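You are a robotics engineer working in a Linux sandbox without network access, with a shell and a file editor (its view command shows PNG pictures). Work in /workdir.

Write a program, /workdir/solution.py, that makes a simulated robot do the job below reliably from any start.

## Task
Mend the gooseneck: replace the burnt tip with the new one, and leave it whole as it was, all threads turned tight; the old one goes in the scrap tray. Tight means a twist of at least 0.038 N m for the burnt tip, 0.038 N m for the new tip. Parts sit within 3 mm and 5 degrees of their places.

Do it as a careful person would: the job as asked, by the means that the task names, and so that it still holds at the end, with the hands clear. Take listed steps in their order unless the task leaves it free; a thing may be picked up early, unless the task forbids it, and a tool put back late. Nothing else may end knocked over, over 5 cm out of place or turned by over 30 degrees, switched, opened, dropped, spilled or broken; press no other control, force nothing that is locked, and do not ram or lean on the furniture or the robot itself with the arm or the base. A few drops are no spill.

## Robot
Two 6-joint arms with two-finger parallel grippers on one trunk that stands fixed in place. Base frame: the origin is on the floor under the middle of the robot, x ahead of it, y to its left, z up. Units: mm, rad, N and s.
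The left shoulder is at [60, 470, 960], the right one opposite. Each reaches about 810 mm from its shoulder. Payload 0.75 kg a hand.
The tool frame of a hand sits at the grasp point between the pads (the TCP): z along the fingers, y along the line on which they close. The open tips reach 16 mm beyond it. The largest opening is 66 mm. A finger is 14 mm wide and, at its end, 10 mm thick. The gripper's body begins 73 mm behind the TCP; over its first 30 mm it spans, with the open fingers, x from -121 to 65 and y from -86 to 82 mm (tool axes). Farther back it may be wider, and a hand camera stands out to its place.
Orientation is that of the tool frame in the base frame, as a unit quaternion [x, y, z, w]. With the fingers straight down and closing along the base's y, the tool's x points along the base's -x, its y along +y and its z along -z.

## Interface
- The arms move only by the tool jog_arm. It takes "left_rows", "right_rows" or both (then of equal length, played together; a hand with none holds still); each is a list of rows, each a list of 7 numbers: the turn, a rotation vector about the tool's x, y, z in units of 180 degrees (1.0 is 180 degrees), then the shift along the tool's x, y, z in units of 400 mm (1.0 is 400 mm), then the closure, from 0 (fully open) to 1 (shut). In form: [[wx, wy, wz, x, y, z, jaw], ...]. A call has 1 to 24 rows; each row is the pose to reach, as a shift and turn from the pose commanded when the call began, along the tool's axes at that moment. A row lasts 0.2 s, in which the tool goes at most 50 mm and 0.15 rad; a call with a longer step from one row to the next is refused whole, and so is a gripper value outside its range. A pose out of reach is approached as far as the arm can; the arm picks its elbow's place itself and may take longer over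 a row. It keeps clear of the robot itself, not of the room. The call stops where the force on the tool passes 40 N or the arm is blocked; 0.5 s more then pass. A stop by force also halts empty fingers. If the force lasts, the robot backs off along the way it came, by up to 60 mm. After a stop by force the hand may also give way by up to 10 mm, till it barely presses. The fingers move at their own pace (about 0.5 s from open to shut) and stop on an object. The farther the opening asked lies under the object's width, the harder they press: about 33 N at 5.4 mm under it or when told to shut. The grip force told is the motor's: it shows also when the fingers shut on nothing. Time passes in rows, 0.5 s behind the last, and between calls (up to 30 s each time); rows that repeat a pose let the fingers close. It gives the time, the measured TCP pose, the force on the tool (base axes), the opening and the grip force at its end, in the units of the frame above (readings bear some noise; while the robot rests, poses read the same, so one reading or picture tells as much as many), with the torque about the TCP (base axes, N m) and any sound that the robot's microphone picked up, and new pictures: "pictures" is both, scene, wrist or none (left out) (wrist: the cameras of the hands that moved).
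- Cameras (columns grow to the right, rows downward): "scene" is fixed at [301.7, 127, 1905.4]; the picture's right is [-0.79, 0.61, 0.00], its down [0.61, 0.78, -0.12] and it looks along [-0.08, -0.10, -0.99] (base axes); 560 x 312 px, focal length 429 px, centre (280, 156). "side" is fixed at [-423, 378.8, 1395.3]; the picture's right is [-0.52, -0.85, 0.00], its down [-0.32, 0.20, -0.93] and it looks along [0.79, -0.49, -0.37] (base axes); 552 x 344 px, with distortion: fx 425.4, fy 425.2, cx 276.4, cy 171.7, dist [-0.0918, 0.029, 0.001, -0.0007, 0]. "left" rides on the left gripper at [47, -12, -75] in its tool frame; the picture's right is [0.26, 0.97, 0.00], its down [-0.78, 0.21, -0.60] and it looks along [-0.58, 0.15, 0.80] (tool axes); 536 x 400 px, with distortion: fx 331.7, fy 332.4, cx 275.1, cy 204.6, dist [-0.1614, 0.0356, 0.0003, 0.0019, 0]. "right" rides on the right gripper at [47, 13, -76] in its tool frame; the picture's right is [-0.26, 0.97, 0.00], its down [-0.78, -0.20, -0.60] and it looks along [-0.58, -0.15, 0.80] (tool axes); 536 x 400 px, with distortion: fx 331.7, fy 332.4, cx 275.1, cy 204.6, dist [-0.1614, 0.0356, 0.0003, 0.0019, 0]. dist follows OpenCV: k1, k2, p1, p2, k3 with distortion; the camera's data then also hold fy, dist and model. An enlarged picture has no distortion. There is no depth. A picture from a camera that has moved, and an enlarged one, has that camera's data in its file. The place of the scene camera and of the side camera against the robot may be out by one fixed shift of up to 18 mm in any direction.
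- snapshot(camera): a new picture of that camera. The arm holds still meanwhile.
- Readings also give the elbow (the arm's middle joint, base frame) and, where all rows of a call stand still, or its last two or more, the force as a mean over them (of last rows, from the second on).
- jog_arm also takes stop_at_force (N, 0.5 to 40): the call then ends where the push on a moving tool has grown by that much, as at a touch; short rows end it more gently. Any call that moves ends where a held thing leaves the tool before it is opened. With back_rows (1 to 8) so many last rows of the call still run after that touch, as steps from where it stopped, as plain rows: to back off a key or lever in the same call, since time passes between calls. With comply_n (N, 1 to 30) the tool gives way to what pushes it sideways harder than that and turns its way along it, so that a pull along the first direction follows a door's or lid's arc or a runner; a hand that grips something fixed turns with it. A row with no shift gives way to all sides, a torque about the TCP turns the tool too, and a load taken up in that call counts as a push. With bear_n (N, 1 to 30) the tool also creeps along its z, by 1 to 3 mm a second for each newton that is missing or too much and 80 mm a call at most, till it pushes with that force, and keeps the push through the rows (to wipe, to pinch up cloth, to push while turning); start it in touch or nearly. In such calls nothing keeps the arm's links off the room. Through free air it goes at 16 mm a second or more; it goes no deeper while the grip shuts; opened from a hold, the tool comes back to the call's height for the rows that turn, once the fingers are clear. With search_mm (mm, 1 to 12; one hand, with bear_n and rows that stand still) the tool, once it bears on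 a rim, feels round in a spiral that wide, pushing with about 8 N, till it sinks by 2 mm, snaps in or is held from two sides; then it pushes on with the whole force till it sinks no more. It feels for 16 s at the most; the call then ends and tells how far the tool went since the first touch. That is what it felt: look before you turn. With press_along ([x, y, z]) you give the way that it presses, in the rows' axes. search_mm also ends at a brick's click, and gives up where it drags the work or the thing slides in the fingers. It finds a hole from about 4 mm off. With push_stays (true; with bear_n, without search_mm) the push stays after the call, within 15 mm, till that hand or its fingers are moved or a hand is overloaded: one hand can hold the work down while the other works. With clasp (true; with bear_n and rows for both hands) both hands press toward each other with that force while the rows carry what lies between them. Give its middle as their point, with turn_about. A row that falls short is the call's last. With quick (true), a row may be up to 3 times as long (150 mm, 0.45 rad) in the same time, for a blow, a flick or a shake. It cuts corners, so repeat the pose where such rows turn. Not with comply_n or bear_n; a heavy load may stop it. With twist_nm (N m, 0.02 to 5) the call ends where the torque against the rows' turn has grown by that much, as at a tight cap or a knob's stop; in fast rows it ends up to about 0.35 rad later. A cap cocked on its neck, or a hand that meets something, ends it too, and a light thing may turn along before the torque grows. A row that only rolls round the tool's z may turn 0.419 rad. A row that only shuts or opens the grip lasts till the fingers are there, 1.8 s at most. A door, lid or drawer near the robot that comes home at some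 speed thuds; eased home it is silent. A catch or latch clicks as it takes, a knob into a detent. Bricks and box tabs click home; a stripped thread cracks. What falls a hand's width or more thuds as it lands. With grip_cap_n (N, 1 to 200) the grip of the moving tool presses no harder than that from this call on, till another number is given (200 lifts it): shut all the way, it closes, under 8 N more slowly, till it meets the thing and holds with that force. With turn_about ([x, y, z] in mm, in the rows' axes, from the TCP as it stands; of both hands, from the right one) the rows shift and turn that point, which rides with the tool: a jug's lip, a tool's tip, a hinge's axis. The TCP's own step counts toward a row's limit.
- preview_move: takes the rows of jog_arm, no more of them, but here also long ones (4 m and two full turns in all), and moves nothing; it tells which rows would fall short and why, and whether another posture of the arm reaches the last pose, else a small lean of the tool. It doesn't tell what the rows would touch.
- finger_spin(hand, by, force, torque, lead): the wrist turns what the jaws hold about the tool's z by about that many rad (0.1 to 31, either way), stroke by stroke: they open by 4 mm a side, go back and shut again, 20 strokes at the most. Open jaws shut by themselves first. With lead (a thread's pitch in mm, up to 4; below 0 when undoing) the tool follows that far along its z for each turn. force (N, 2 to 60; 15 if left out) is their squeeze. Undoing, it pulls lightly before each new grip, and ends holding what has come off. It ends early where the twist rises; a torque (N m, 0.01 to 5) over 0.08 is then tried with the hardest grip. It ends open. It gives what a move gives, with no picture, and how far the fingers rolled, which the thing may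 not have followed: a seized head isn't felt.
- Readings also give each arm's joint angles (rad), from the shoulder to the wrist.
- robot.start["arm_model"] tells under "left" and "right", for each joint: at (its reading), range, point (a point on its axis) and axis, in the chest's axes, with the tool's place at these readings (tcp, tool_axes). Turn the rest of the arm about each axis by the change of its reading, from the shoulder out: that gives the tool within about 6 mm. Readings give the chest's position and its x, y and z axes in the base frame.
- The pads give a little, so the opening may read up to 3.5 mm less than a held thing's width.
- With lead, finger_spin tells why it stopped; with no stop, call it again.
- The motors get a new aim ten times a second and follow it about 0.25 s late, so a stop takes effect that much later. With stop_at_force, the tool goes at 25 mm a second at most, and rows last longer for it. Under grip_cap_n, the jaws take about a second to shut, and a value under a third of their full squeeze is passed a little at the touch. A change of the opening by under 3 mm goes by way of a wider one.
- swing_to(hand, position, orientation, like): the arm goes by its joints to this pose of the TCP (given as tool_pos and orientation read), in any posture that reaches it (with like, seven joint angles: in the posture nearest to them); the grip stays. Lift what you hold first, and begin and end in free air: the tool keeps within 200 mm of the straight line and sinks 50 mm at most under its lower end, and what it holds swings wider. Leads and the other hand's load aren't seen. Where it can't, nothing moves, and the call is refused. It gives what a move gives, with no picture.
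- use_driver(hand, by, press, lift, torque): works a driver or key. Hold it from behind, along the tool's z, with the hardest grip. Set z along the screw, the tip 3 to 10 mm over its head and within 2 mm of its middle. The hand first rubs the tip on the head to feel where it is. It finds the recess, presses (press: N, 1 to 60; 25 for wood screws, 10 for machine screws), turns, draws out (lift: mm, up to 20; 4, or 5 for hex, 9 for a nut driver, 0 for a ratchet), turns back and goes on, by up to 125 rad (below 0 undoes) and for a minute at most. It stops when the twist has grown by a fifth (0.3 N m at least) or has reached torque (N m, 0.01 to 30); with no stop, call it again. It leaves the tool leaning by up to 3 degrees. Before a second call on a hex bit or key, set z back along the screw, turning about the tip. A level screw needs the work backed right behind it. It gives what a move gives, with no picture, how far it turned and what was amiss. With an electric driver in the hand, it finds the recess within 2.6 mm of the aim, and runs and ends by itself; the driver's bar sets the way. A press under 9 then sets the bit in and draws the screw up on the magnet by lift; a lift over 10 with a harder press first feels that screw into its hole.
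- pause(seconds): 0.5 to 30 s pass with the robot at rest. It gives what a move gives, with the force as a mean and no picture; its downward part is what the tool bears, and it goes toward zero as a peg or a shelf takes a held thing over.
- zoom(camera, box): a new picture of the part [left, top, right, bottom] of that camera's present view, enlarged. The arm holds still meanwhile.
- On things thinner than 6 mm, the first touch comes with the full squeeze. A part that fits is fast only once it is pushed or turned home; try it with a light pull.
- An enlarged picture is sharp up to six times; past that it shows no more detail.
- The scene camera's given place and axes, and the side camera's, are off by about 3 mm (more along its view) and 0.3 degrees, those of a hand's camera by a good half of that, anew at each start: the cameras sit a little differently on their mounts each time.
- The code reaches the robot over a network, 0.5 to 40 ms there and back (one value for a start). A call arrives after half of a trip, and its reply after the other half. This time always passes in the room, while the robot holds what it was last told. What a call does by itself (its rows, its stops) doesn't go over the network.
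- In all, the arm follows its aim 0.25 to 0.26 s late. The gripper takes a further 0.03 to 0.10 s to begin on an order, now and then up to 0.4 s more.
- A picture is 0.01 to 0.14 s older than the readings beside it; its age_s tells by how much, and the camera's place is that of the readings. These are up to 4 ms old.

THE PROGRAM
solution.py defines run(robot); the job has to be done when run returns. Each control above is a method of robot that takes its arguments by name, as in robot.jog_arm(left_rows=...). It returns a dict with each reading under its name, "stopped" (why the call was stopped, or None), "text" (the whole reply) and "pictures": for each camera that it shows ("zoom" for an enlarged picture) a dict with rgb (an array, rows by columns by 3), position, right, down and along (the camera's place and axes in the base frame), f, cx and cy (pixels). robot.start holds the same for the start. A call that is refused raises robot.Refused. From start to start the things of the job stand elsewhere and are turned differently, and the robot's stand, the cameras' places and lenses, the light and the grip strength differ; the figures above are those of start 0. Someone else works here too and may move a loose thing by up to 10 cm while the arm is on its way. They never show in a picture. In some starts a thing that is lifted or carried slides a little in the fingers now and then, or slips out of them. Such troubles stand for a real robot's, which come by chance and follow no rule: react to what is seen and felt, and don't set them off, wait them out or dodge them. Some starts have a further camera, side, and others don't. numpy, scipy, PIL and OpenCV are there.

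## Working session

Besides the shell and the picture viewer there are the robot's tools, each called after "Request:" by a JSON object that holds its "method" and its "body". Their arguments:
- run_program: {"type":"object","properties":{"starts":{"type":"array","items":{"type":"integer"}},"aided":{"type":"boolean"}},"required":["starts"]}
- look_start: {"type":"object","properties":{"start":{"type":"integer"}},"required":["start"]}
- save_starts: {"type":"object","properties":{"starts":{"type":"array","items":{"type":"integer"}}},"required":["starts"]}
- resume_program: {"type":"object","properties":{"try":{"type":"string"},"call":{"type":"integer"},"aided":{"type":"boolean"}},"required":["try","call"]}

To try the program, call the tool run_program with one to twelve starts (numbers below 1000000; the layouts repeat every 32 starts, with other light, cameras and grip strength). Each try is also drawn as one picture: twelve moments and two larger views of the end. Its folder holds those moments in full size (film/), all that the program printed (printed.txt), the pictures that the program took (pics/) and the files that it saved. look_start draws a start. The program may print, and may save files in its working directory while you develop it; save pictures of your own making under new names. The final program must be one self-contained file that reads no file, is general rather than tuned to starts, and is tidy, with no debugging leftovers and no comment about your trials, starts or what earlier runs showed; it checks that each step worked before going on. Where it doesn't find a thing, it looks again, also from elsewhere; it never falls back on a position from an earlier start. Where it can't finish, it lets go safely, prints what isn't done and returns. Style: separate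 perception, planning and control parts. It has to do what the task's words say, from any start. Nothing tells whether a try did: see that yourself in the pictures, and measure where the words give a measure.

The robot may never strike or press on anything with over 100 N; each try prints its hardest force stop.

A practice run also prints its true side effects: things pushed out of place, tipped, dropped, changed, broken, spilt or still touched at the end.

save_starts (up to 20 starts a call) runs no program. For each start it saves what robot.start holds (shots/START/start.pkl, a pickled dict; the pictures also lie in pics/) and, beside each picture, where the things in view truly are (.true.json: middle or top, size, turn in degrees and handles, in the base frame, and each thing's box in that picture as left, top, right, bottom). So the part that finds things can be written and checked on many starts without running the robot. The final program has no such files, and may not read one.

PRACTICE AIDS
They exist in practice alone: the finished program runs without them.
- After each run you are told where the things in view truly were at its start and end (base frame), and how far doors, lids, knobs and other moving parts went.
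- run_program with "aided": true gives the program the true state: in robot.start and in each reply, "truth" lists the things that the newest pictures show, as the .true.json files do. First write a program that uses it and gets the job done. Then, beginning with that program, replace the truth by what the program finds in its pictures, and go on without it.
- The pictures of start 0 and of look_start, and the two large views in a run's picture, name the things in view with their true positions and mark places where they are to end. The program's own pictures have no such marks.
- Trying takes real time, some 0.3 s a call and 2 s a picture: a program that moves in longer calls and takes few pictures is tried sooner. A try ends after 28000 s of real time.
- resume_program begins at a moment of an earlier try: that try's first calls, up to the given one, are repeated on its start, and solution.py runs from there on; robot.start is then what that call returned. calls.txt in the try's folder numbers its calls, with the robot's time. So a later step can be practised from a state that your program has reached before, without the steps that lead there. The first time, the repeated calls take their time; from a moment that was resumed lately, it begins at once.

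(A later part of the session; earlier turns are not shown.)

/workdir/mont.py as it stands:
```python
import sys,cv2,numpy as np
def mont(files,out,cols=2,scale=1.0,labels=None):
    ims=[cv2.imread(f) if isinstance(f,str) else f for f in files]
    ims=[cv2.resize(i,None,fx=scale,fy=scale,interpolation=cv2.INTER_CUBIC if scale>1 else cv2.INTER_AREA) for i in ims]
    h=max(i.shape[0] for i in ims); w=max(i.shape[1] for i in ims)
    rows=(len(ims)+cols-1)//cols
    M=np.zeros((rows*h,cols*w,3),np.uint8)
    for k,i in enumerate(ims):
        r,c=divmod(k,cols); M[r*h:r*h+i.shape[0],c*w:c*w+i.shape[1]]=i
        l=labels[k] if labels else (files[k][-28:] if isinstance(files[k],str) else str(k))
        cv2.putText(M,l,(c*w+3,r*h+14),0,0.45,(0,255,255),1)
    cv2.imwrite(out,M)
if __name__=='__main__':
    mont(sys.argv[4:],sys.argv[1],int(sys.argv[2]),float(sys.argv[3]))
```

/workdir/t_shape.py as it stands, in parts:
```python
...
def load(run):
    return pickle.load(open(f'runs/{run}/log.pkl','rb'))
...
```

Request:
{"method": "run_program", "body": {"starts": [64,70,74,80,81,89], "aided": true}}

```text
start 64: the program ran to its end; ended at 203 s after 132 calls; force stops 0; side effects: none; picture: runs/020_start64/film.png
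truly, at the start (base frame, mm): new tip middle [254.0, 51.0, 868.0], turned -151.0 degrees; push-on nozzle middle [350.0, 0.0, 975.0], turned -90.0 degrees; burnt tip middle [350.0, 0.0, 986.0], turned -90.0 degrees; scrap top [374.0, 188.0, 854.0], turned -68.0 degrees; scrap tray middle [374.0, 188.0, 862.0], turned -68.0 degrees; wire brush middle [560.0, 50.0, 870.0], turned -85.0 degrees; steel test strip middle [575.0, 300.0, 853.0], turned -95.0 degrees
truly, at the end (base frame, mm): new tip middle [254.0, 51.0, 868.0], turned -151.0 degrees; push-on nozzle middle [423.0, -76.0, 882.0], turned -105.0 degrees; burnt tip middle [475.0, -125.0, 868.0], turned -30.0 degrees; scrap top [374.0, 188.0, 854.0], turned -68.0 degrees; steel test strip middle [580.0, 460.0, 853.0], turned -87.0 degrees; scrap tray middle [374.0, 188.0, 862.0], turned -68.0 degrees; steel test strip middle [575.0, 300.0, 853.0], turned -95.0 degrees
truly, parts that move: torch trigger slides from 0 (shut) to 3 (open) mm: -0 at the start, -0 to -0 on the way, -0 at the end
Trying again, since the burnt tip has shifted in the fingers.
Trying again, since the burnt tip has shifted in the fingers.
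Trying again, since the burnt tip has shifted in the fingers.
Trying again, since the burnt tip has shifted in the fingers.
Trying again, since the burnt tip has shifted in the fingers.
Trying again, since the burnt tip has shifted in the fingers.
Stopped, since it went wrong again and again. Not done: scrapping the burnt tip, screwing the new tip in, putting the nozzle on.

start 70: the program ran to its end; ended at 376 s after 267 calls; force stops 0; side effects: none; picture: runs/020_start70/film.png
truly, at the start (base frame, mm): new tip middle [260.0, -92.0, 855.0], turned 92.0 degrees; push-on nozzle middle [350.0, -150.0, 975.0], turned -90.0 degrees; burnt tip middle [350.0, -150.0, 986.0], turned -90.0 degrees; scrap top [452.0, -187.0, 854.0], turned -140.0 degrees; scrap tray middle [452.0, -187.0, 862.0], turned -140.0 degrees; wire brush middle [560.0, -100.0, 870.0], turned -85.0 degrees; steel test strip middle [580.0, 310.0, 853.0], turned -87.0 degrees
truly, at the end (base frame, mm): new tip middle [350.0, -150.0, 986.0], turned -9.0 degrees; push-on nozzle middle [350.0, -150.0, 975.0], turned -89.0 degrees; burnt tip middle [438.0, -182.0, 859.0], turned 124.0 degrees; scrap top [452.0, -187.0, 854.0], turned -140.0 degrees; scrap tray middle [452.0, -187.0, 862.0], turned -140.0 degrees; steel test strip middle [580.0, 310.0, 853.0], turned -87.0 degrees
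truly, parts that move: torch trigger slides from 0 (shut) to 3 (open) mm: -0 at the start, -0 to -0 on the way, -0 at the end
The gooseneck is mended.

start 74: the program ran to its end; ended at 561 s after 380 calls; force stops 0; side effects: none; picture: runs/020_start74/film.png
truly, at the start (base frame, mm): new tip middle [370.0, -218.0, 876.0], turned 111.0 degrees; push-on nozzle middle [400.0, -250.0, 975.0], turned -90.0 degrees; scrap top [464.0, -40.0, 854.0], turned -94.0 degrees; wire brush middle [610.0, -200.0, 870.0], turned -85.0 degrees; scrap tray middle [464.0, -40.0, 862.0], turned -94.0 degrees
truly, at the end (base frame, mm): new tip middle [527.0, -359.0, 855.0], turned 59.0 degrees; push-on nozzle middle [475.0, -325.0, 882.0], turned -105.0 degrees; burnt tip middle [456.0, -47.0, 859.0], turned -53.0 degrees; scrap top [464.0, -40.0, 854.0], turned -94.0 degrees
truly, parts that move: torch trigger slides from 0 (shut) to 3 (open) mm: -0 at the start, -0 to -0 on the way, -0 at the end
Trying again, since the right arm was stopped: stopped in row 7 (right hand): the held thing left the tool; the commanded pose is now the measured one.
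Trying again, since the new tip's thread does not take.
Trying again, since the new tip's thread does not take.
Trying again, since the new tip sits crooked in the fingers.
Trying again, since the new tip has been moved.
Trying again, since the new tip has been moved.
Stopped, since the new tip lies where it cannot be grasped. Not done: screwing the new tip in, putting the nozzle on.

start 80: the program ran to its end; ended at 216 s after 137 calls; force stops 0; side effects: none; picture: runs/020_start80/film.png
truly, at the start (base frame, mm): new tip middle [502.0, -118.0, 868.0], turned 87.0 degrees; push-on nozzle middle [400.0, -50.0, 975.0], turned -90.0 degrees; scrap top [444.0, 160.0, 854.0], turned -66.0 degrees; scrap tray middle [444.0, 160.0, 862.0], turned -66.0 degrees
truly, at the end (base frame, mm): new tip middle [502.0, -118.0, 868.0], turned 87.0 degrees; push-on nozzle middle [475.0, -176.0, 882.0], turned -105.0 degrees; burnt tip middle [472.0, -77.0, 868.0], turned -116.0 degrees; scrap top [444.0, 160.0, 854.0], turned -66.0 degrees
truly, parts that move: torch trigger slides from 0 (shut) to 3 (open) mm: -0 at the start, -0 to -0 on the way, -0 at the end
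Trying again, since the burnt tip has shifted in the fingers.
Trying again, since the burnt tip has shifted in the fingers.
Trying again, since the burnt tip has shifted in the fingers.
Trying again, since the burnt tip has shifted in the fingers.
Trying again, since the burnt tip has shifted in the fingers.
Trying again, since the burnt tip has shifted in the fingers.
Stopped, since it went wrong again and again. Not done: scrapping the burnt tip, screwing the new tip in, putting the nozzle on.

start 81: the program ran to its end; ended at 316 s after 203 calls; force stops 0; side effects: none; picture: runs/020_start81/film.png
truly, at the start (base frame, mm): new tip middle [346.0, -203.0, 856.0], turned -175.0 degrees; push-on nozzle middle [350.0, -150.0, 975.0], turned -90.0 degrees; burnt tip middle [350.0, -150.0, 986.0], turned -90.0 degrees; scrap top [444.0, -40.0, 854.0], turned -115.0 degrees; scrap tray middle [444.0, -40.0, 862.0], turned -115.0 degrees; wire brush middle [560.0, -100.0, 870.0], turned -85.0 degrees; steel test strip middle [580.0, 310.0, 853.0], turned -87.0 degrees
truly, at the end (base frame, mm): new tip middle [435.0, -33.0, 859.0], turned 126.0 degrees; push-on nozzle middle [476.0, -175.0, 882.0], turned -105.0 degrees; burnt tip middle [445.0, -56.0, 859.0], turned -11.0 degrees; scrap top [444.0, -40.0, 854.0], turned -115.0 degrees; steel test strip middle [580.0, 310.0, 853.0], turned -87.0 degrees
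truly, parts that move: torch trigger slides from 0 (shut) to 3 (open) mm: -0 at the start, -0 to -0 on the way, -0 at the end
Trying again, since the burnt tip is not seen in the tray.
Trying again, since the new tip has been moved.
Stopped, since the new tip lies where it cannot be grasped. Not done: screwing the new tip in, putting the nozzle on.

start 89: the program ran to its end; ended at 589 s after 392 calls; force stops 0; side effects: none; picture: runs/020_start89/film.png
truly, at the start (base frame, mm): new tip middle [339.0, 89.0, 868.0], turned 155.0 degrees; push-on nozzle middle [350.0, -50.0, 975.0], turned -90.0 degrees; burnt tip middle [350.0, -50.0, 986.0], turned -90.0 degrees; scrap top [446.0, 92.0, 854.0], turned -81.0 degrees; scrap tray middle [446.0, 92.0, 862.0], turned -81.0 degrees; wire brush middle [560.0, 0.0, 870.0], turned -85.0 degrees; steel test strip middle [575.0, 250.0, 853.0], turned -95.0 degrees
truly, at the end (base frame, mm): new tip middle [350.0, -50.0, 986.0], turned 33.0 degrees; push-on nozzle middle [533.0, 31.0, 862.0], turned -25.0 degrees; burnt tip middle [446.0, 88.0, 859.0], turned -14.0 degrees; scrap top [446.0, 94.0, 854.0], turned -81.0 degrees
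truly, parts that move: torch trigger slides from 0 (shut) to 3 (open) mm: -0 at the start, -0 to -0 on the way, -0 at the end
Trying again, since the nozzle has been moved.
Trying again, since the right arm was stopped: stopped in row 11 (right hand): the held thing left the tool; the commanded pose is now the measured one.
Trying again, since the new tip has been moved.
Stopped, since the nozzle lies where it cannot be grasped. Not done: putting the nozzle on.
```

```bash
cd /workdir; for s in 64 80; do echo "--- $s"; sed -n '/== scrap/,$p' runs/020_start$s/trace.txt | cut -c1-170 | head -24; done; grep -h "tray" runs/020_start64/trace.txt runs/020_start80/trace.txt | head
```

```text
--- 64
107 157.3 == scrap_burnt_tip real 184
107 157.3 PRINT Trying again, since the burnt tip has shifted in the fingers.
109 162.1 PRINT Trying again, since the burnt tip has shifted in the fingers.
111 166.0 PRINT Trying again, since the burnt tip has shifted in the fingers.
113 170.0 PRINT Trying again, since the burnt tip has shifted in the fingers.
115 173.9 PRINT Trying again, since the burnt tip has shifted in the fingers.
117 177.9 PRINT Trying again, since the burnt tip has shifted in the fingers.
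117 177.9 PRINT Stopped, since it went wrong again and again. Not done: scrapping the burnt tip, screwing the new tip in, putting the nozzle on.
117 177.9 == clear_hands real 206
121 187.2 look r True (np.int64(75), 110) [-1.6  1.4  0. ] z68
122 187.2 hold q 0.48 [-1.9  0.7 25.8] [  1.7  -2.4 -57.2] foot [ 122.9 -127.    42.6]
124 189.6 look r True (np.int64(53), 60) [-0.4 -0.4 -0.8] z29
125 189.6 hold q 0.77 [-1.4 -0.1 21.9] [ -1.   -0.2 -57.3] foot [ 122.2 -126.6    8.1]
128 194.2 settle 3 [-0.6  0.2  0.3] F [ 0.7  0.4 -0.7]
130 196.9 release [ 124.  -126.6   -0.2] ax[ 0.2  0.3 57.3] F [ 0.4 -0.1 -0.7]
132 203.3 real 233 cpu 18
--- 80
108 162.1 == scrap_burnt_tip real 187
108 162.1 PRINT Trying again, since the burnt tip has shifted in the fingers.
110 166.8 PRINT Trying again, since the burnt tip has shifted in the fingers.
112 170.8 PRINT Trying again, since the burnt tip has shifted in the fingers.
114 174.9 PRINT Trying again, since the burnt tip has shifted in the fingers.
116 178.8 PRINT Trying again, since the burnt tip has shifted in the fingers.
118 182.8 PRINT Trying again, since the burnt tip has shifted in the fingers.
118 182.8 PRINT Stopped, since it went wrong again and again. Not done: scrapping the burnt tip, screwing the new tip in, putting the nozzle on.
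118 182.8 == clear_hands real 208
123 194.6 look r True (np.int64(83), 98) [ 0.1 -0.2  0.8] z72
124 194.6 hold q 0.74 [-1.  -0.1 24.9] [  1.1   0.1 -57.3] foot [ 74.6 -26.1  47.6]
126 197.2 look r True (np.int64(41), 61) [0.3 0.4 0.7] z28
127 197.2 hold q 0.68 [-1.9 -0.3 27. ] [  2.3   0.3 -57.3] foot [ 75.  -25.1   1.7]
133 206.0 settle 6 [ 0.9 -0.5 -0.2] F [4.1 3.5 0.8]
135 208.5 release [ 73.7 -27.   -1.4] ax[ 0.2  0.2 57.3] F [-4.5 -3.7 -0.9]
137 216.0 real 243 cpu 19
 14  16.9 tray [ 25.  191.    0.8] ax[ 0.   0.  57.3] squares 45 clutter 1
 14  18.1 tray [ 42.  208.    0.3] ax[ 0.   0.  57.3] squares 19 clutter 0
```

```bash
cd /workdir; sed -n '/== screw_new/,$p' runs/020_start74/trace.txt | grep -v "look\|settle" | cut -c1-190
```

```text
129 187.7 == screw_new_tip_in real 229
129 187.7 pick right new tip [-30.1  32.4   8. ] ax[-0.   0.  57.3] lean 20 cost 1.1 [ 0.8  0.   2.  -0.3  0.8  0.9]
134 198.2 confirm True 0.93 [ 1.1 -0.2 -2.1]
140 205.8 shut new tip 8.7 hold [ 7.7  0.  25.5] [-19.5  -0.  -53.9]
144 211.7 hold q 0.97 [ 8.  -0.4 24.1] [-21.1  -0.2 -53.3] foot [124.5 -26.4  48.2]
147 214.2 hold q 1.0 [ 8.  -0.5 24.1] [-21.2  -0.2 -53.2] foot [124.8 -24.9   5.2]
150 218.5 release [124.3 -24.9  -0.6] ax[ 0.2 -0.1 57.3] F [-0.4 -1.  -0.7]
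151 220.6 pick right new tip [124.3 -24.9   0. ] ax[ 0.  -0.  57.3] lean -0 cost 0.0 [0.4 0.5 1.2 0.  1.4 0.1]
155 223.8 confirm True 0.93 [-0.4 -0.3  0. ]
163 233.6 shut new tip 8.5 hold [ 0.3  0.  27.3] [  0.   -0.  -57.3]
168 242.8 hold q 0.67 [-2.2 -0.1 34.9] [  2.    0.2 -57.3] foot [  0.2   1.3 156. ]
171 245.1 hold q 0.58 [-1.  -0.2 34.4] [  0.3   0.6 -57.3] foot [  2.7   1.2 131. ]
176 254.4 roll 7/-0.01 at [  0.7   0.4 150.9] F [1.6 0.8 1.8]
177 255.6 free True 8.2
179 260.4 roll -10/0.02 at [  1.8   0.4 164.9] F [-1.4 -1.1 -0.9]
182 261.7 hold q 0.57 [-7.8 -0.2 34.6] [ 21.9   0.5 -53. ] foot [ -7.   -1.2 131.5]
187 271.5 roll 10/0.00 at [ 10.6  -2.  150.1] F [ 1.  -0.6  1. ]
188 272.6 free True 9.1
190 277.4 roll -8/0.02 at [ 12.   -2.1 165.1] F [-0.1  0.7  0.3]
193 278.7 hold q 0.63 [-2.5 -0.3 36.5] [  1.5   0.7 -57.3] foot [  5.9   0.2 131.4]
198 288.2 roll 7/-0.03 at [  2.8   0.7 152.9] F [2.4 0.8 3.3]
199 289.3 free True 9.4
201 294.1 roll -8/-0.02 at [  3.3   0.8 168.1] F [-2.6 -1.8 -1.8]
204 295.5 hold q 0.61 [-4.   1.4 47.1] [  4.1  -4.7 -57. ] foot [  0.   -1.2 121.7]
209 305.2 roll 4/0.00 at [  3.3   3.5 162.9] F [ 0.3 -0.1  1.2]
210 306.3 free True 7.8
212 311.2 roll -4/0.01 at [  5.1   5.3 175.5] F [3.9 2.2 2.3]
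212 311.2 PRINT Trying again, since the new tip's thread does not take.
218 321.8 hold q 0.5 [-3.9  0.3 40. ] [ -3.7  -1.1 -57.2] foot [126.2 -27.4  53.1]
221 324.6 hold q 0.71 [ 0.1  0.5 28.6] [  0.7  -2.  -57.3] foot [119.4 -28.9  55.9]
224 327.1 hold q 0.85 [ 1.   0.5 28.3] [ -3.   -1.7 -57.2] foot [123.6 -26.1  45. ]
227 329.8 hold q 0.98 [-1.4 -0.6 28.9] [  0.1   0.  -57.3] foot [127.8 -26.2   3. ]
229 332.7 release [124.1 -26.4  -1.8] ax[ 0.2  0.1 57.3] F [ 0.9  0.7 -0.1]
230 334.9 pick right new tip [124.1 -26.4   0.1] ax[ 0.   0.  57.3] lean -0 cost 0.0 [ 0.4  0.5  1.2 -0.   1.4  0.1]
234 337.0 confirm True 0.93 [-1.4 -0.1  0. ]
240 344.2 shut new tip 8.7 hold [ 0.   0.  26.6] [  0.2   0.  -57.3]
245 353.4 hold q 0.68 [-0.7 -0.2 33.6] [ -2.9   0.7 -57.2] foot [  1.1  -0.7 156.8]
248 355.9 hold q 0.65 [ 0.5 -0.1 36.4] [ -6.2   0.5 -57. ] foot [  2.9   0.6 130.2]
252 364.3 roll 7/0.03 at [ -0.    1.5 151.9] F [2.8 0.2 4.1]
253 365.4 free True 8.2
255 370.2 roll -7/-0.03 at [  0.2   2.3 165.3] F [-1.3 -1.8 -0.8]
258 371.5 hold q 0.54 [ 4.6 -0.6 29.9] [-18.4   1.9 -54.2] foot [  4.6   2.5 139.8]
266 385.3 roll 4/-0.01 at [ -4.7  -1.5 153.1] F [-1.3  0.  -0.9]
267 386.4 free True 7.7
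269 391.4 roll -10/-0.01 at [ -3.8  -1.4 167. ] F [1.2 0.7 0.7]
272 392.7 hold q 0.55 [ 6.6 -0.1 27.9] [-25.7   0.1 -51.2] foot [  2.    1.2 134.3]
275 399.8 roll 12/0.09 at [ -3.7  -1.3 152.3] F [ 1.6  0.1 14.6]
276 400.9 free True 8.4
278 405.8 roll -8/0.01 at [ -3.    0.8 167.1] F [-1.2 -1.5 -1.6]
281 407.3 hold q 0.49 [ 7.7  0.6 39.4] [-11.6  -1.  -56.1] foot [  2.5   0.6 120.8]
287 418.1 roll 2/-0.02 at [ -7.5  -0.6 153.8] F [-0.4 -1.   0.7]
288 419.2 free True 8.5
290 424.1 roll -7/0.00 at [ -6.7   0.4 167.5] F [-1.2 -1.1 -0.5]
290 424.1 PRINT Trying again, since the new tip's thread does not take.
296 434.1 hold q 0.73 [ 1.2  0.8 26.5] [  1.3  -1.5 -57.3] foot [128.8 -21.3  59.6]
299 436.9 hold q 0.85 [ 1.9  0.9 26.1] [ -1.8  -1.4 -57.3] foot [125.  -26.3  47. ]
302 439.5 hold q 0.89 [ 2.1  0.9 25.8] [ -1.5  -1.2 -57.3] foot [125.9 -26.6   5.2]
308 448.0 release [125.9 -25.    0.8] ax[-0.3 -0.2 57.3] F [-7.  -2.8  0.1]
309 450.1 pick right new tip [125.9 -25.   -0. ] ax[-0.  -0.  57.3] lean -0 cost 0.0 [0.4 0.6 1.2 0.  1.4 0.1]
313 452.3 confirm True 0.93 [ 2.4 -1.3  0.1]
322 463.5 shut new tip 8.6 hold [ 0.4 -0.  28.7] [ -0.    0.  -57.3]
327 472.5 hold q 0.6 [-4.  -0.2 35.7] [ 14.3   0.4 -55.5] foot [ -2.7  -0.1 153.7]
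327 472.5 PRINT Trying again, since the new tip sits crooked in the fingers.
333 484.7 hold q 0.63 [-5.4 -1.  39.2] [ 14.8   1.  -55.3] foot [125.9 -25.4  42.6]
336 487.2 hold q 0.52 [-5.7 -1.1 39.6] [ 15.2   1.  -55.3] foot [124.1 -25.8   3.4]
339 491.7 release [124.8 -27.8  -3.8] ax[ 0.3  0.2 57.3] F [-5.9 -2.1 -0.7]
340 493.8 pick right new tip [124.8 -27.8  -3.8] ax[ 0.   0.  57.3] lean -0 cost 0.0 [ 0.4  0.5  1.2 -0.   1.4  0.1]
344 497.5 confirm False 0.37 [0. 0. 0.]
344 497.5 PRINT Trying again, since the new tip has been moved.
358 515.9 measure new tip [144.7 -28.2  18.3] True 0.85 [126.2 -24.7   5.4] ax[ 51.7 -24.7  -0.4]
358 515.9 pick right new tip [126.2 -24.7   5.4] ax[ 51.7 -24.7  -0.4] lean 0 cost 0.1 [ 0.3  0.6  1.1  0.   1.4 -2.3]
363 529.2 confirm False 0.23 [0. 0. 0.]
363 529.2 PRINT Trying again, since the new tip has been moved.
377 547.3 measure new tip [ 123.5 -107.     5.3] True 0.63 [ 142.  -119.8    5.8] ax[-48.7  30.2  -1.1]
377 547.3 PRINT Stopped, since the new tip lies where it cannot be grasped. Not done: screwing the new tip in, putting the nozzle on.
377 547.3 == clear_hands real 634
380 560.6 real 642 cpu 51
```

```bash
cd /workdir/runs/020_start74; python3 ../../mont.py ../../v/a.png 3 0.8 f168_hold0.jpg f171_hold0.jpg f182_hold0.jpg f245_hold0.jpg f327_hold0.jpg f147_hold0.jpg f344_conf0.jpg f363_conf0.jpg f377_meas0.jpg
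```

```text
(no output)
```

View /workdir/v/a.png

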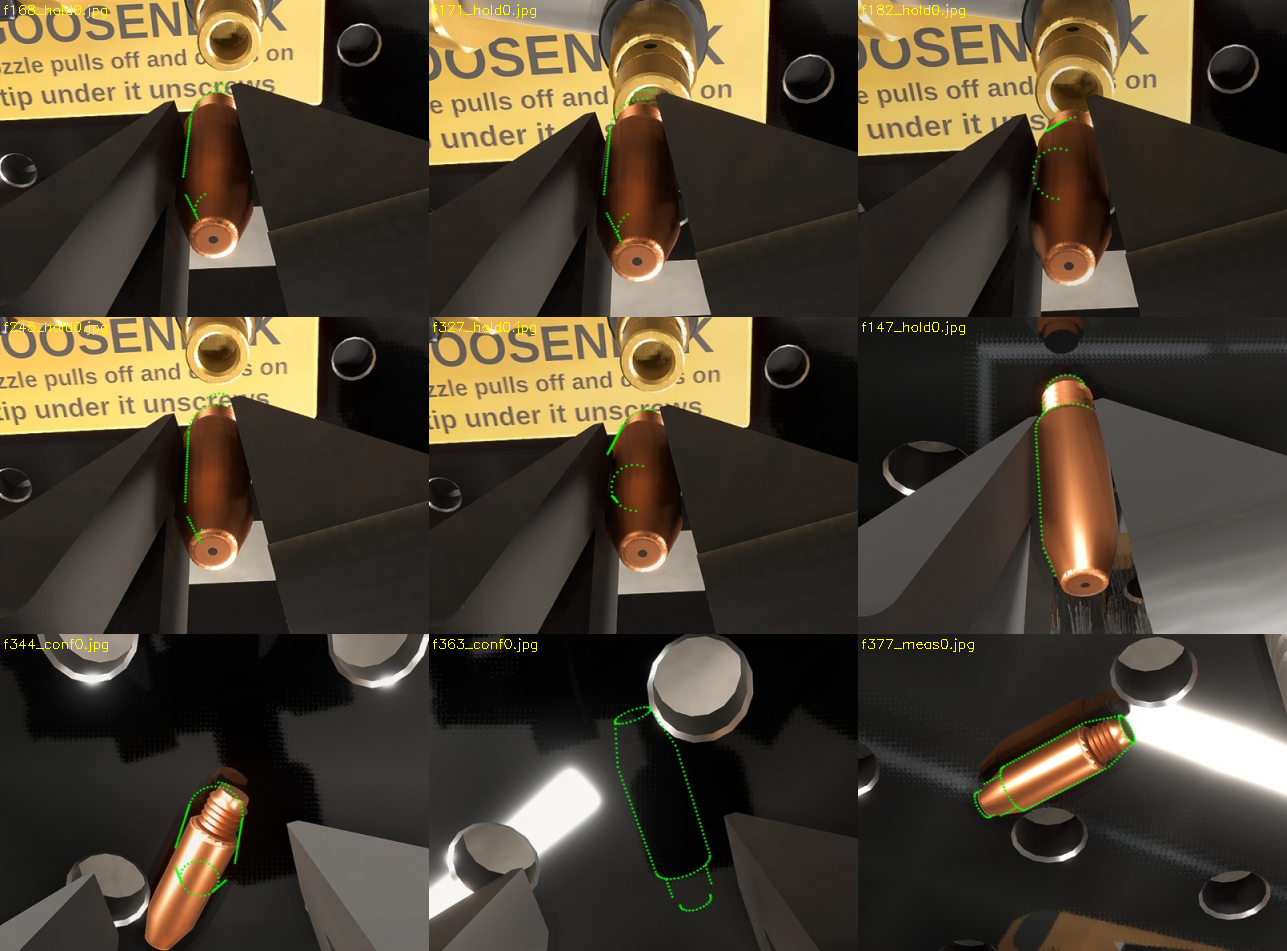

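```bash
cd /workdir; sed -n '/== scrap/,$p' runs/020_start81/trace.txt | grep -v "look\|settle" | cut -c1-170; echo; grep -v "look\|settle\|roll\|free" runs/020_start89/trace.txt | cut -c1-170
```

```text
120 179.2 == scrap_burnt_tip real 234
124 188.2 hold q 0.69 [-1.7 -0.4 26.1] [  8.9   0.9 -56.6] foot [103.1 119.   53.3]
127 190.9 hold q 0.83 [-4.1 -1.5 27.3] [ 15.8   4.4 -54.9] foot [102.7 119.   53.7]
130 193.6 hold q 0.8 [-4.1 -1.7 27.4] [ 15.5   4.9 -54.9] foot [101.5 118.2  54.6]
132 197.3 release [101.4 118.4  12.1] ax[-18.1 -16.8  51.7] F [-0.2  0.1  0.5]
144 215.0 measure burnt tip [ 92.  110.    9.2] False 0.33 False
144 215.0 PRINT Trying again, since the burnt tip is not seen in the tray.
157 234.5 measure burnt tip [-13.8 -55.6  18.3] True 0.8 [ -5.6 -36.2   4.1] ax[  4.8 -56.7   7.1]
157 234.5 pick right burnt tip [ -5.6 -36.2   4.1] ax[  4.8 -56.7   7.1] lean 18 cost 0.8 [0.6 0.1 2.  0.3 0.9 1.9]
162 247.2 confirm True 0.83 [ 0.3  1.  -0. ]
170 257.2 shut burnt tip 9.1 hold [17.9  0.  20. ] [-52.  -0. -24.]
175 268.7 hold q 0.73 [17.9  0.1 19.1] [-52.4  -0.2 -23.2] foot [ 83.3 101.   58.2]
180 273.8 tray [ 92.  110.    0.2] ax[ 0.   0.  57.3] squares 45 clutter 1
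183 278.9 hold q 0.69 [18.   0.1 19.1] [-52.5  -0.2 -23. ] foot [ 80.9 101.7  56.7]
185 282.5 release [ 82.6 102.4   9. ] ax[30.1 28.4 39.6] F [ 3.6  5.3 -0.8]
193 291.2 measure burnt tip [ 92.  110.    9.2] True 0.76 [ 69.8 106.3   9.6] ax[46.2 33.9 -0.7]
193 291.2 == screw_new_tip_in real 373
193 291.2 pick right new tip [142.9 133.6  12.8] ax[-26.8 -50.   -8.2] lean 43 cost 2.7 [0.7 0.5 1.5 0.5 0.5 2.4]
198 303.2 confirm True 0.41 [ 5.3 -7.3  0. ]
198 303.2 PRINT Trying again, since the new tip has been moved.
200 306.8 PRINT Stopped, since the new tip lies where it cannot be grasped. Not done: screwing the new tip in, putting the nozzle on.
200 306.8 == clear_hands real 385
203 315.7 real 390 cpu 44

  0   0.0 == survey real 2
 14  18.3 G [347.6 -55.8 857. ] scene [352.  -56.5 853. ] table 853.039322158768
 14  18.3 neck nozzle True 0.65 [ 0.   0.  92.3] ax[ 0.1 -0.1 57.3]
 14  18.3 tray [ 92. 143.  -4.] ax[ 0.   0.  57.3] squares 22 clutter 1
 21  28.5 measure new tip [-14.1 139.4  14.2] True 0.7 [-10.8 140.1  -4. ] ax[-0.  -0.  57.3]
 21  28.5 == take_nozzle_off real 53
 21  28.5 pick right nozzle [ 0.   0.  92.3] ax[ 0.   0.  57.3] lean 5 cost 0.7 [ 1.   0.5  0.8  0.   1.7 -0.1]
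 25  36.2 confirm False 0.15 [0. 0. 0.]
 25  36.2 PRINT Trying again, since the nozzle has been moved.
 34  47.8 neck nozzle True 0.73 [-0.1 -0.3 88.3] ax[ 0.1  0.2 57.3]
 34  47.8 pick right nozzle [-0.1 -0.3 88.3] ax[ 0.1  0.2 57.3] lean 5 cost 0.7 [ 1.   0.5  0.8  0.   1.7 -0.1]
 38  54.4 confirm True 0.91 [ 0.4  0.9 -0. ]
 45  63.6 shut nozzle 23.5 hold [ 3.5  0.  48.8] [ -4.9  -0.  -57.1]
 46  66.3 !! pop None
 48  66.3 hold q 0.94 [ 2.4  0.2 50.5] [ -3.4  -0.1 -57.2] foot [  1.    1.4 113.3]
 50  72.2 !! thud stopped in row 11 (right hand): the held thing left the tool; the commanded pose is now the measured one
 50  72.2 PRINT Trying again, since the right arm was stopped: stopped in row 11 (right hand): the held thing left the tool; the commanded pose is now the measured one.
 52  75.6 release [124.2 -76.6  68.1] ax[ 0.4  0.3 57.3] F [5.9 4.5 1.5]
 71 107.2 measure nozzle [-136.1  236.1    8. ] False 0.17 False
 81 122.7 measure nozzle [-136.1  161.3    8. ] False 0.42 False
 92 146.5 measure nozzle [182.2  79.7   8. ] True 0.77 [197.2 109.6   8.1] ax[-24.  -52.   -0.1]
 92 146.5 == unscrew_burnt_tip real 198
105 167.3 shut burnt tip 8.9 hold [ 0.8 -0.  30.2] [  0.1   0.  -57.3]
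109 174.3 release [ -0.6   0.8 119.9] ax[ 0.5  0.3 57.3] F [0.6 0.7 0.8]
114 181.6 shut burnt tip 8.8 hold [-0.8 -0.  27.7] [  0.3   0.  -57.3]
118 188.5 release [ -0.4   0.  120.7] ax[ 0.5  0.5 57.3] F [-2.7 -4.6 -2.9]
124 197.3 shut burnt tip 8.8 hold [-0.6 -0.  26.3] [  0.2  -0.  -57.3]
128 204.7 release [ -0.3  -0.  121.9] ax[ 0.5  0.4 57.3] F [-3.8 -4.8 -3. ]
135 214.6 shut burnt tip 8.4 hold [ 0.5 -0.  24.6] [ -0.    0.  -57.3]
139 221.9 release [  0.4   0.4 123.2] ax[ 0.3  0.3 57.3] F [-0.7 -2.2 -0.4]
142 226.5 shut burnt tip 8.7 hold [-0.1  0.  24.4] [ -0.5  -0.  -57.3]
147 233.3 hold q 0.56 [-0.7 -0.1 31.2] [ -1.6   0.2 -57.3] foot [ -0.1   0.1 157.7]
147 233.3 == scrap_burnt_tip real 286
151 243.2 hold q 0.86 [ 0.   0.1 31.4] [ -0.3  -0.7 -57.3] foot [ 95.8 153.7  48.7]
151 243.2 TRAY MOVED [100. 147.  -4.] ax[ 0.   0.  57.3]
154 245.8 hold q 0.88 [-0.   0.2 31.5] [ -0.1  -0.7 -57.3] foot [104.5 158.6  52. ]
156 249.9 release [102.4 158.7   5.3] ax[ -9.9 -39.6  40.2] F [ 1.2  1.4 -0.4]
165 268.7 measure burnt tip [100. 147.   5.] True 0.71 [101.3 155.6   5.3] ax[-14.3 -55.5  -0.2]
165 268.7 == screw_new_tip_in real 327
165 268.7 pick left new tip [-10.8 140.1  -4. ] ax[-0.  -0.  57.3] lean -0 cost 1.3 [-0.9  0.5  1.4  0.   1.3  0.7]
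169 277.8 confirm True 0.91 [0.7 0.  0.6]
178 289.0 shut new tip 8.7 hold [-0.3 -0.  26.2] [  0.    0.  -57.3]
182 293.9 hold q 0.68 [-1.8 -1.  30.4] [  0.9   2.4 -57.2] foot [-73.9 174.6  37. ]
185 296.2 hold q 0.59 [-1.6 -1.  30.1] [  0.9   2.4 -57.2] foot [-76.2 177.4  41.5]
188 298.9 hold q 0.68 [-0.6 -1.5 27.2] [  2.4   2.2 -57.2] foot [-76.5 176.8   5.4]
197 312.9 release [-72.9 174.8  -2.4] ax[-0.3  0.5 57.3] F [-0.4 -0.9 -0.6]
198 315.0 pick right new tip [-72.9 174.8  -4. ] ax[-0.   0.  57.3] lean 20 cost 0.7 [ 1.2  0.8  0.8  0.   1.2 -0.1]
204 331.9 confirm True 0.94 [1.4 1.2 0.1]
209 337.9 shut new tip 8.7 hold [ 6.3 -0.  24.2] [-19.4  -0.  -53.9]
213 344.4 hold q 0.66 [ 1.9 -0.5 33.9] [ -0.8   1.9 -57.3] foot [131.  -71.1  34.1]
216 347.7 hold q 0.62 [ 1.8 -0.7 34.2] [ -0.2   2.3 -57.3] foot [125.5 -75.4  42.3]
219 350.5 hold q 0.57 [-3.3 -0.7 42.2] [ 16.9   2.5 -54.7] foot [127.8 -73.8  -8.7]
227 363.7 release [117.7 -80.4 -15.3] ax[ 1.   0.6 57.3] F [ 1.3  0.8 -3. ]
228 365.9 pick right new tip [117.7 -80.4 -15.3] ax[ 0.   0.  57.3] lean -0 cost 0.0 [ 0.7  0.7  1.1  0.   1.4 -0.1]
232 370.2 confirm False 0.3 [0. 0. 0.]
232 370.2 PRINT Trying again, since the new tip has been moved.
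246 387.5 measure new tip [124.3 -73.9   1.2] True 0.82 [113.8 -85.2   1.4] ax[50.7 26.7 -0.5]
246 387.5 pick right new tip [113.8 -85.2   1.4] ax[50.7 26.7 -0.5] lean 1 cost 0.1 [0.7 0.7 0.9 0.  1.5 0.2]
250 395.8 confirm True 0.86 [-0.7 -0.2  0.3]
255 401.7 shut new tip 9.1 hold [21.5  0.  11.1] [-57.3  -0.    0.2]
260 410.2 hold q 0.83 [20.8  0.3 12.2] [-57.3  -0.1  -1.8] foot [132.3 -58.8  44.6]
263 412.9 hold q 0.78 [20.8  0.3 12.4] [-57.3  -0.   -2. ] foot [133.8 -58.9   7.5]
270 423.4 release [134.4 -58.8   1.1] ax[-26.5 -50.8  -0.3] F [-2.5 -2.2  0.4]
271 425.6 pick right new tip [134.4 -58.8   1.4] ax[-26.5 -50.8  -0.3] lean 35 cost 1.4 [0.6 0.4 1.7 0.5 0.6 2.3]
275 430.6 confirm True 0.9 [ 1.4  0.6 -1.2]
283 441.0 shut new tip 8.7 hold [12.8  0.  25.3] [-47.   -0.  -32.7]
288 452.4 hold q 0.78 [12.7  0.3 25. ] [-47.   -0.1 -32.8] foot [125.8 -76.5  39.5]
291 455.2 hold q 0.73 [12.7  0.3 25. ] [-47.   -0.2 -32.8] foot [125.3 -76.9   1. ]
296 463.1 release [127.  -75.7  -2.2] ax[-0.4 -0.5 57.3] F [ 1.  -0.7  0.3]
297 465.2 pick right new tip [127.  -75.7  -4.1] ax[-0.  -0.  57.3] lean -0 cost 0.0 [ 0.7  0.7  1.   0.   1.5 -0.1]
301 471.6 confirm True 0.95 [ 0.6 -2.2  0.1]
309 481.8 shut new tip 8.9 hold [ 0.3  0.  29.7] [  0.   -0.  -57.3]
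314 490.5 hold q 0.74 [-0.6  0.  30.3] [ -1.2   0.2 -57.3] foot [  0.7   1.7 158.1]
317 493.1 hold q 0.86 [-0.7  0.  30.4] [ -0.5  -0.  -57.3] foot [  0.5  -0.6 132.7]
325 506.3 release [  0.7  -1.  116.6] ax[ 0.3  0.3 57.3] F [-3.2 -4.1 -1.6]
332 516.3 shut new tip 8.6 hold [-0.1 -0.  30.1] [ -0.1  -0.  -57.3]
341 525.0 release [  1.1  -0.9 114.6] ax[ 0.2  0.1 57.3] F [-2.4 -2.5 -1.4]
345 530.9 shut new tip 8.6 hold [-0.2 -0.  32.8] [ -0.1   0.  -57.3]
354 539.5 release [  0.   -0.4 113.4] ax[ 0.1 -0.  57.3] F [-3.2 -4.  -2.8]
361 549.5 shut new tip 8.8 hold [-0.6  0.  33.1] [  0.1   0.  -57.3]
370 558.0 release [  0.7  -0.4 112.5] ax[ 0.1  0.1 57.3] F [-3.1 -4.2 -1.9]
375 565.5 shut new tip 8.8 hold [-0.5  0.  34.7] [  0.   -0.  -57.3]
381 571.3 release [  0.9   0.7 112.2] ax[-0.  -0.2 57.3] F [ 0.3  1.2 -0.5]
389 581.1 neck new tip True 0.71 [  0.9   0.3 114. ] ax[-0.2  0.9 57.3]
389 581.1 == put_nozzle_on real 672
389 581.1 PRINT Stopped, since the nozzle lies where it cannot be grasped. Not done: putting the nozzle on.
389 581.1 == clear_hands real 673
392 589.2 real 678 cpu 63
```

```bash
cd /workdir; sed -n '1,/== screw_new/p' runs/020_start74/trace.txt | grep -v "look\|settle\|roll\|free\|release.*12[0-9]\.\|shut burnt" | cut -c1-170; grep -h "shut nozzle\|G \[\|neck nozzle" runs/020_start*/trace.txt | cut -c1-120; grep "measure" runs/020_start81/trace.txt | head -3
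```

```text
  0   0.0 == survey real 1
 14  15.1 G [ 397.6 -259.   854.3] scene [ 404.5 -260.7  854.5] table 854.4586841141243
 14  15.1 neck nozzle True 0.96 [ 0.   0.  92.3] ax[ 0.   0.1 57.3]
 14  15.1 tray [ 62.  209.    0.1] ax[ 0.   0.  57.3] squares 55 clutter 1
 20  26.3 measure new tip [-31.9  39.4  18.3] True 0.82 [-30.1  32.4   8. ] ax[-0.   0.  57.3]
 20  26.3 == take_nozzle_off real 53
 20  26.3 pick right nozzle [ 0.   0.  92.3] ax[ 0.   0.  57.3] lean -0 cost 0.5 [ 0.6  0.1  1.4 -0.   1.6  0. ]
 24  33.8 confirm True 0.94 [ 0.2 -0.1 -0. ]
 29  40.2 shut nozzle 23.3 hold [-0.5 -0.  48.4] [  0.1  -0.  -57.3]
 30  43.0 !! pop None
 32  43.0 hold q 0.96 [-1.7 -0.3 49.4] [  1.7   0.1 -57.3] foot [  1.4   0.4 119.1]
 36  49.0 hold q 0.87 [-1.7 -0.3 49.3] [  1.8   0.1 -57.3] foot [ 74.2 -76.6  75.3]
 39  51.9 hold q 0.91 [-1.7 -0.3 49.3] [  1.8   0.1 -57.3] foot [ 73.5 -77.1   4.9]
 42  56.1 release [ 75.1 -75.6  -0.3] ax[ 0.   0.1 57.3] F [-0.1 -0.3 -0.2]
 43  58.8 == unscrew_burnt_tip real 97
 60  84.8 release [ -0.4  -0.5 119.7] ax[ 0.2  0.1 57.3] F [ 1.7 -0.3 -0.3]
 68  98.4 !! None stopped in row 7 (right hand): the held thing left the tool; the commanded pose is now the measured one
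 68  98.4 PRINT Trying again, since the right arm was stopped: stopped in row 7 (right hand): the held thing left the tool; the commanded pose is now the measured one.
 70 101.3 release [  0.5   1.1 163. ] ax[-0.4 -0.3 57.3] F [3.2 2.5 2.2]
 79 110.3 neck burnt tip True 0.84 [  0.1   0.1 120.6] ax[ 0.  -0.3 57.3]
115 166.4 hold q 0.72 [-2.  -0.2 22. ] [  0.7   0.5 -57.3] foot [ -1.5   1.  167.9]
115 166.4 == scrap_burnt_tip real 201
119 174.8 hold q 0.82 [-1.5 -0.1 20.8] [  1.8   0.3 -57.3] foot [ 71.1 214.2  52. ]
121 178.8 release [ 71.5 215.    9.4] ax[-18.4 -16.1  51.8] F [-0.8 -1.4 -0.2]
129 187.7 measure burnt tip [ 62.  209.    9.1] True 0.85 [ 70.9 213.5   9.1] ax[-45.7 -34.5   0.3]
129 187.7 == screw_new_tip_in real 229
 14  16.9 G [339.4   4.5 838.1] scene [341.5  -0.3 838.9] table 838.8668032827363
 14  16.9 neck nozzle True 0.9 [ 0.   0.  92.3] ax[ 0.1  0.2 57.3]
 33  45.7 shut nozzle 23.4 hold [14.4 -0.  49. ] [-19.6   0.  -53.9]
 14  15.8 G [ 348.6 -165.9  864.3] scene [ 354.5 -166.7  863.1] table 863.1186511859796
 14  15.8 neck nozzle True 0.76 [ 0.   0.  92.3] ax[ 0.3  0.1 57.3]
 30  38.5 shut nozzle 22.8 hold [-0.2  0.  49.7] [ -0.   -0.  -57.3]
239 336.7 shut nozzle 22.9 hold [-0.1 -0.  34.8] [ -0.   -0.  -57.3]
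264 367.4 neck nozzle True 0.94 [ 0.6 -0.4 91.1] ax[-0.5 -0.2 57.3]
 14  15.1 G [ 397.6 -259.   854.3] scene [ 404.5 -260.7  854.5] table 854.4586841141243
 14  15.1 neck nozzle True 0.96 [ 0.   0.  92.3] ax[ 0.   0.1 57.3]
 29  40.2 shut nozzle 23.3 hold [-0.5 -0.  48.4] [  0.1  -0.  -57.3]
 14  18.1 G [397.6 -50.3 853.1] scene [399.5 -48.7 853.4] table 853.3894388915846
 14  18.1 neck nozzle True 0.93 [ 0.   0.  92.3] ax[ 0.  -0.  57.3]
 31  45.1 shut nozzle 22.7 hold [11.8  0.  49.5] [-14.9  -0.  -55.3]
 14  16.2 G [ 345.2 -140.9  868.2] scene [ 350.5 -141.7  868.4] table 868.3627308187461
 14  16.2 neck nozzle True 0.94 [ 0.   0.  92.3] ax[ 0.   0.  57.3]
 57  84.3 shut nozzle 22.5 hold [-0.  -0.  48.5] [  0.1   0.  -57.3]
 14  18.3 G [347.6 -55.8 857. ] scene [352.  -56.5 853. ] table 853.039322158768
 14  18.3 neck nozzle True 0.65 [ 0.   0.  92.3] ax[ 0.1 -0.1 57.3]
 34  47.8 neck nozzle True 0.73 [-0.1 -0.3 88.3] ax[ 0.1  0.2 57.3]
 45  63.6 shut nozzle 23.5 hold [ 3.5  0.  48.8] [ -4.9  -0.  -57.1]
 23  30.1 measure new tip [ -6.  -44.1  18.3] False 0.41 False
 35  51.8 measure new tip [152.   75.5   5.4] False 0.3 False
 49  71.5 measure new tip [139.9 117.5   5.4] True 0.52 [142.9 133.6  12.8] ax[-26.8 -50.   -8.2]
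```

```bash
cd /workdir/runs; ls 020_start81/f0[0-3]*; python3 ../mont.py ../v/a.png 3 0.8 020_start89/f014_neck*.jpg 020_start89/f092_meas0.jpg $(ls 020_start81/f0[0-3]*meas*.jpg | head -2) 020_start81/f144_meas0.jpg 020_start81/f144_meas1.jpg 020_start89/f219_hold0.jpg 020_start81/f127_hold0.jpg
```

```text
020_start81/f014_neck0.jpg
020_start81/f014_neck1.jpg
020_start81/f023_meas0.jpg
020_start81/f023_meas1.jpg
020_start81/f035_meas0.jpg
020_start81/f035_meas1.jpg
```

View /workdir/v/a.png

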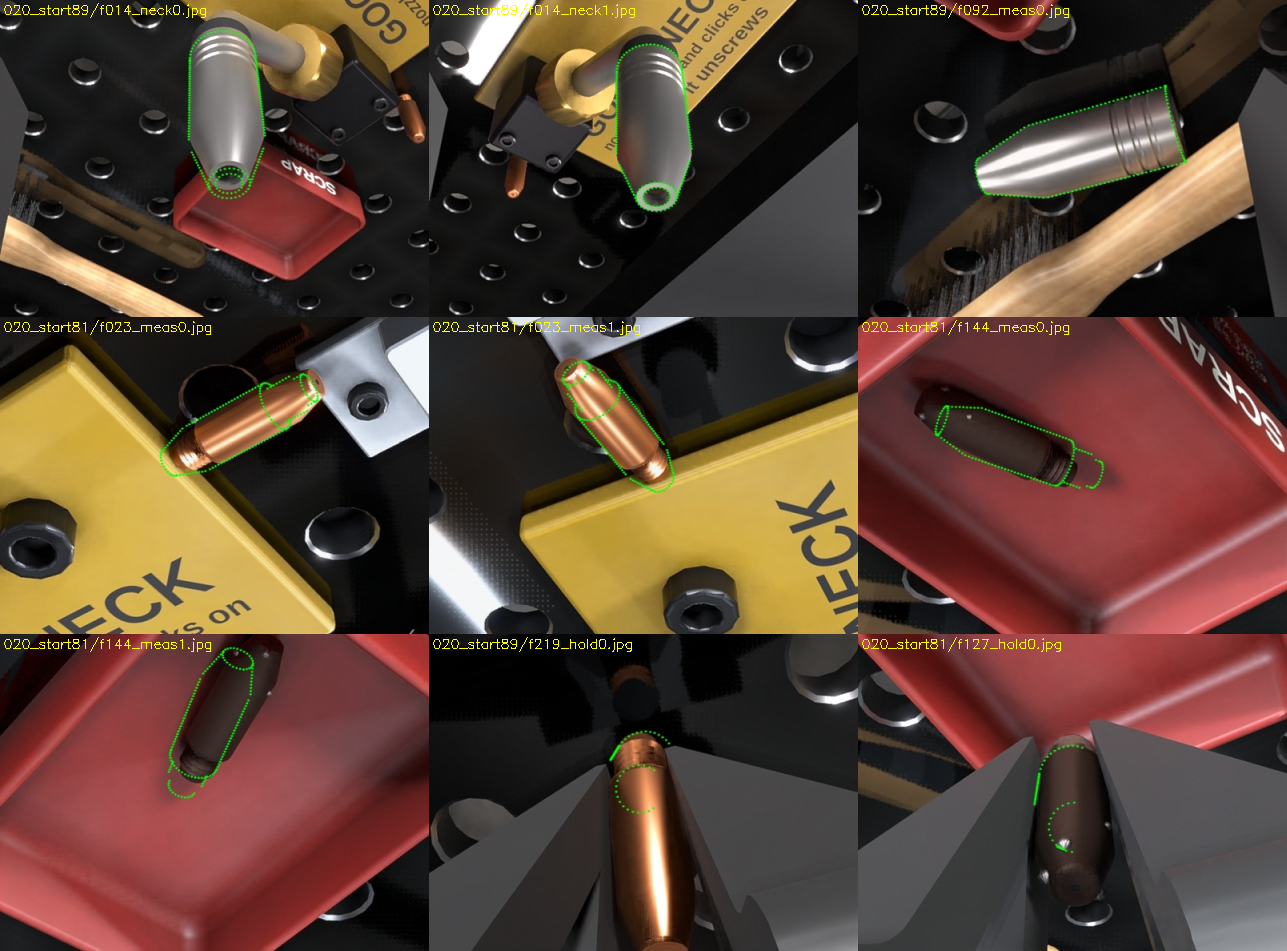

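```bash
cd /workdir; cp sol.py old/sol020.py; cat > t_truth.py <<'E'
import pickle,sys,numpy as np
log=pickle.load(open(f'runs/{sys.argv[1]}/log.pkl','rb')); name=sys.argv[2]; last=None
lo,hi=(int(sys.argv[3]),int(sys.argv[4])) if len(sys.argv)>3 else (0,9999)
for k,(n,kw,rep) in enumerate(log):
    for t in rep.get('truth') or []:
        if name in t['name'] and lo<=k<=hi:
            c=t.get('centre') or t.get('top'); cur=(c,t.get('yaw'),t.get('tilt'))
            if last is None or np.linalg.norm(np.subtract(c,last[0]))>1.5: print(k,n,rep.get('clock'),cur)
            last=cur
E
python3 t_truth.py 020_start74 "new tip" 335 400; python3 t_truth.py 020_start89 "nozzle" 40 400; grep "free" runs/020_start74/trace.txt | head -8; python3 - <<'E'
import pickle
log=pickle.load(open('/workdir/runs/020_start74/log.pkl','rb'))
print([t for t in log[344][2]['truth'] if 'new' in t['name']]); print(log[344][2].keys())
for k in range(64,71): print(k,log[k][0],log[k][2].get('right_gripper_width'),log[k][2].get('right_gripper_force'),log[k][2].get('right_tool_pos'),log[k][2].get('right_wrist_force'))
E
```

```text
335 snapshot None ([526.0, -276.0, 882.0], 78.0, 15)
337 jog_arm 489.3 ([528.0, -275.0, 880.0], 78.0, 15)
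338 jog_arm 490.8 ([527.0, -278.0, 875.0], 77.0, 15)
339 jog_arm 491.7 ([543.0, -282.0, 855.0], 65.0, 90)
361 jog_arm 529.2 ([527.0, -359.0, 855.0], 59.0, 90)
40 snapshot None ([350.0, -50.0, 975.0], -90.0, 0)
46 jog_arm 66.3 ([350.0, -50.0, 1000.0], -90.0, 2)
49 jog_arm 69.4 ([350.0, -51.0, 1054.0], -91.0, 0)
50 jog_arm 72.2 ([545.0, 25.0, 862.0], 155.0, 90)
51 pause 74.3 ([533.0, 31.0, 862.0], -25.0, 90)
90 jog_arm 146.5 ([814.0, 422.0, 877.0], -30.0, 90)
91 snapshot None ([533.0, 31.0, 862.0], -25.0, 90)
91 snapshot None ([814.0, 422.0, 877.0], -30.0, 90)
92 zoom None ([533.0, 31.0, 862.0], -25.0, 90)
92 zoom None ([814.0, 422.0, 877.0], -30.0, 90)
93 jog_arm 149.5 ([533.0, 31.0, 862.0], -25.0, 90)
93 jog_arm 149.5 ([814.0, 422.0, 877.0], -30.0, 90)
94 jog_arm 152.9 ([533.0, 31.0, 862.0], -25.0, 90)
94 jog_arm 152.9 ([814.0, 422.0, 877.0], -30.0, 90)
95 jog_arm 156.1 ([533.0, 31.0, 862.0], -25.0, 90)
95 jog_arm 156.1 ([814.0, 422.0, 877.0], -30.0, 90)
96 snapshot None ([533.0, 31.0, 862.0], -25.0, 90)
 59  83.9 free False 1.1
 67  96.6 free True 3.6
 94 135.7 free False 2.1
102 148.6 free False 0.6
112 164.2 free True 8.5
177 255.6 free True 8.2
188 272.6 free True 9.1
199 289.3 free True 9.4
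[{'name': 'new tip', 'centre': [543.0, -282.0, 855.0], 'size': [10.0, 10.0, 36.0], 'yaw': 65.0, 'tilt': 90, 'foot_top_z': [848.0, 862.0]}]
dict_keys(['stopped', 'text', '2.87 times; it has an f, cx and cy of its own', 'truth', 'pictures'])
64 jog_arm 19.7 0.1 [397.7, -248.4, 997.3] [2.3, 0.9, 0.3]
65 jog_arm 8.8 32.8 [397.6, -248.3, 997.3] [2.6, 1.5, 0.7]
66 jog_arm 8.8 32.0 [397.9, -248.7, 998.5] [1.6, 1.7, 0.1]
67 jog_arm 8.8 32.7 [396.3, -248.9, 1001.8] [-2.9, -0.7, -22.2]
68 jog_arm 0.0 25.9 [397.3, -247.5, 1041.4] [1.8, 1.9, 2.0]
69 pause 0.0 25.7 [397.3, -247.5, 1041.0] [2.3, 0.8, 1.7]
70 jog_arm 25.8 0.0 [397.6, -247.4, 1039.7] [3.2, 2.5, 2.2]
```

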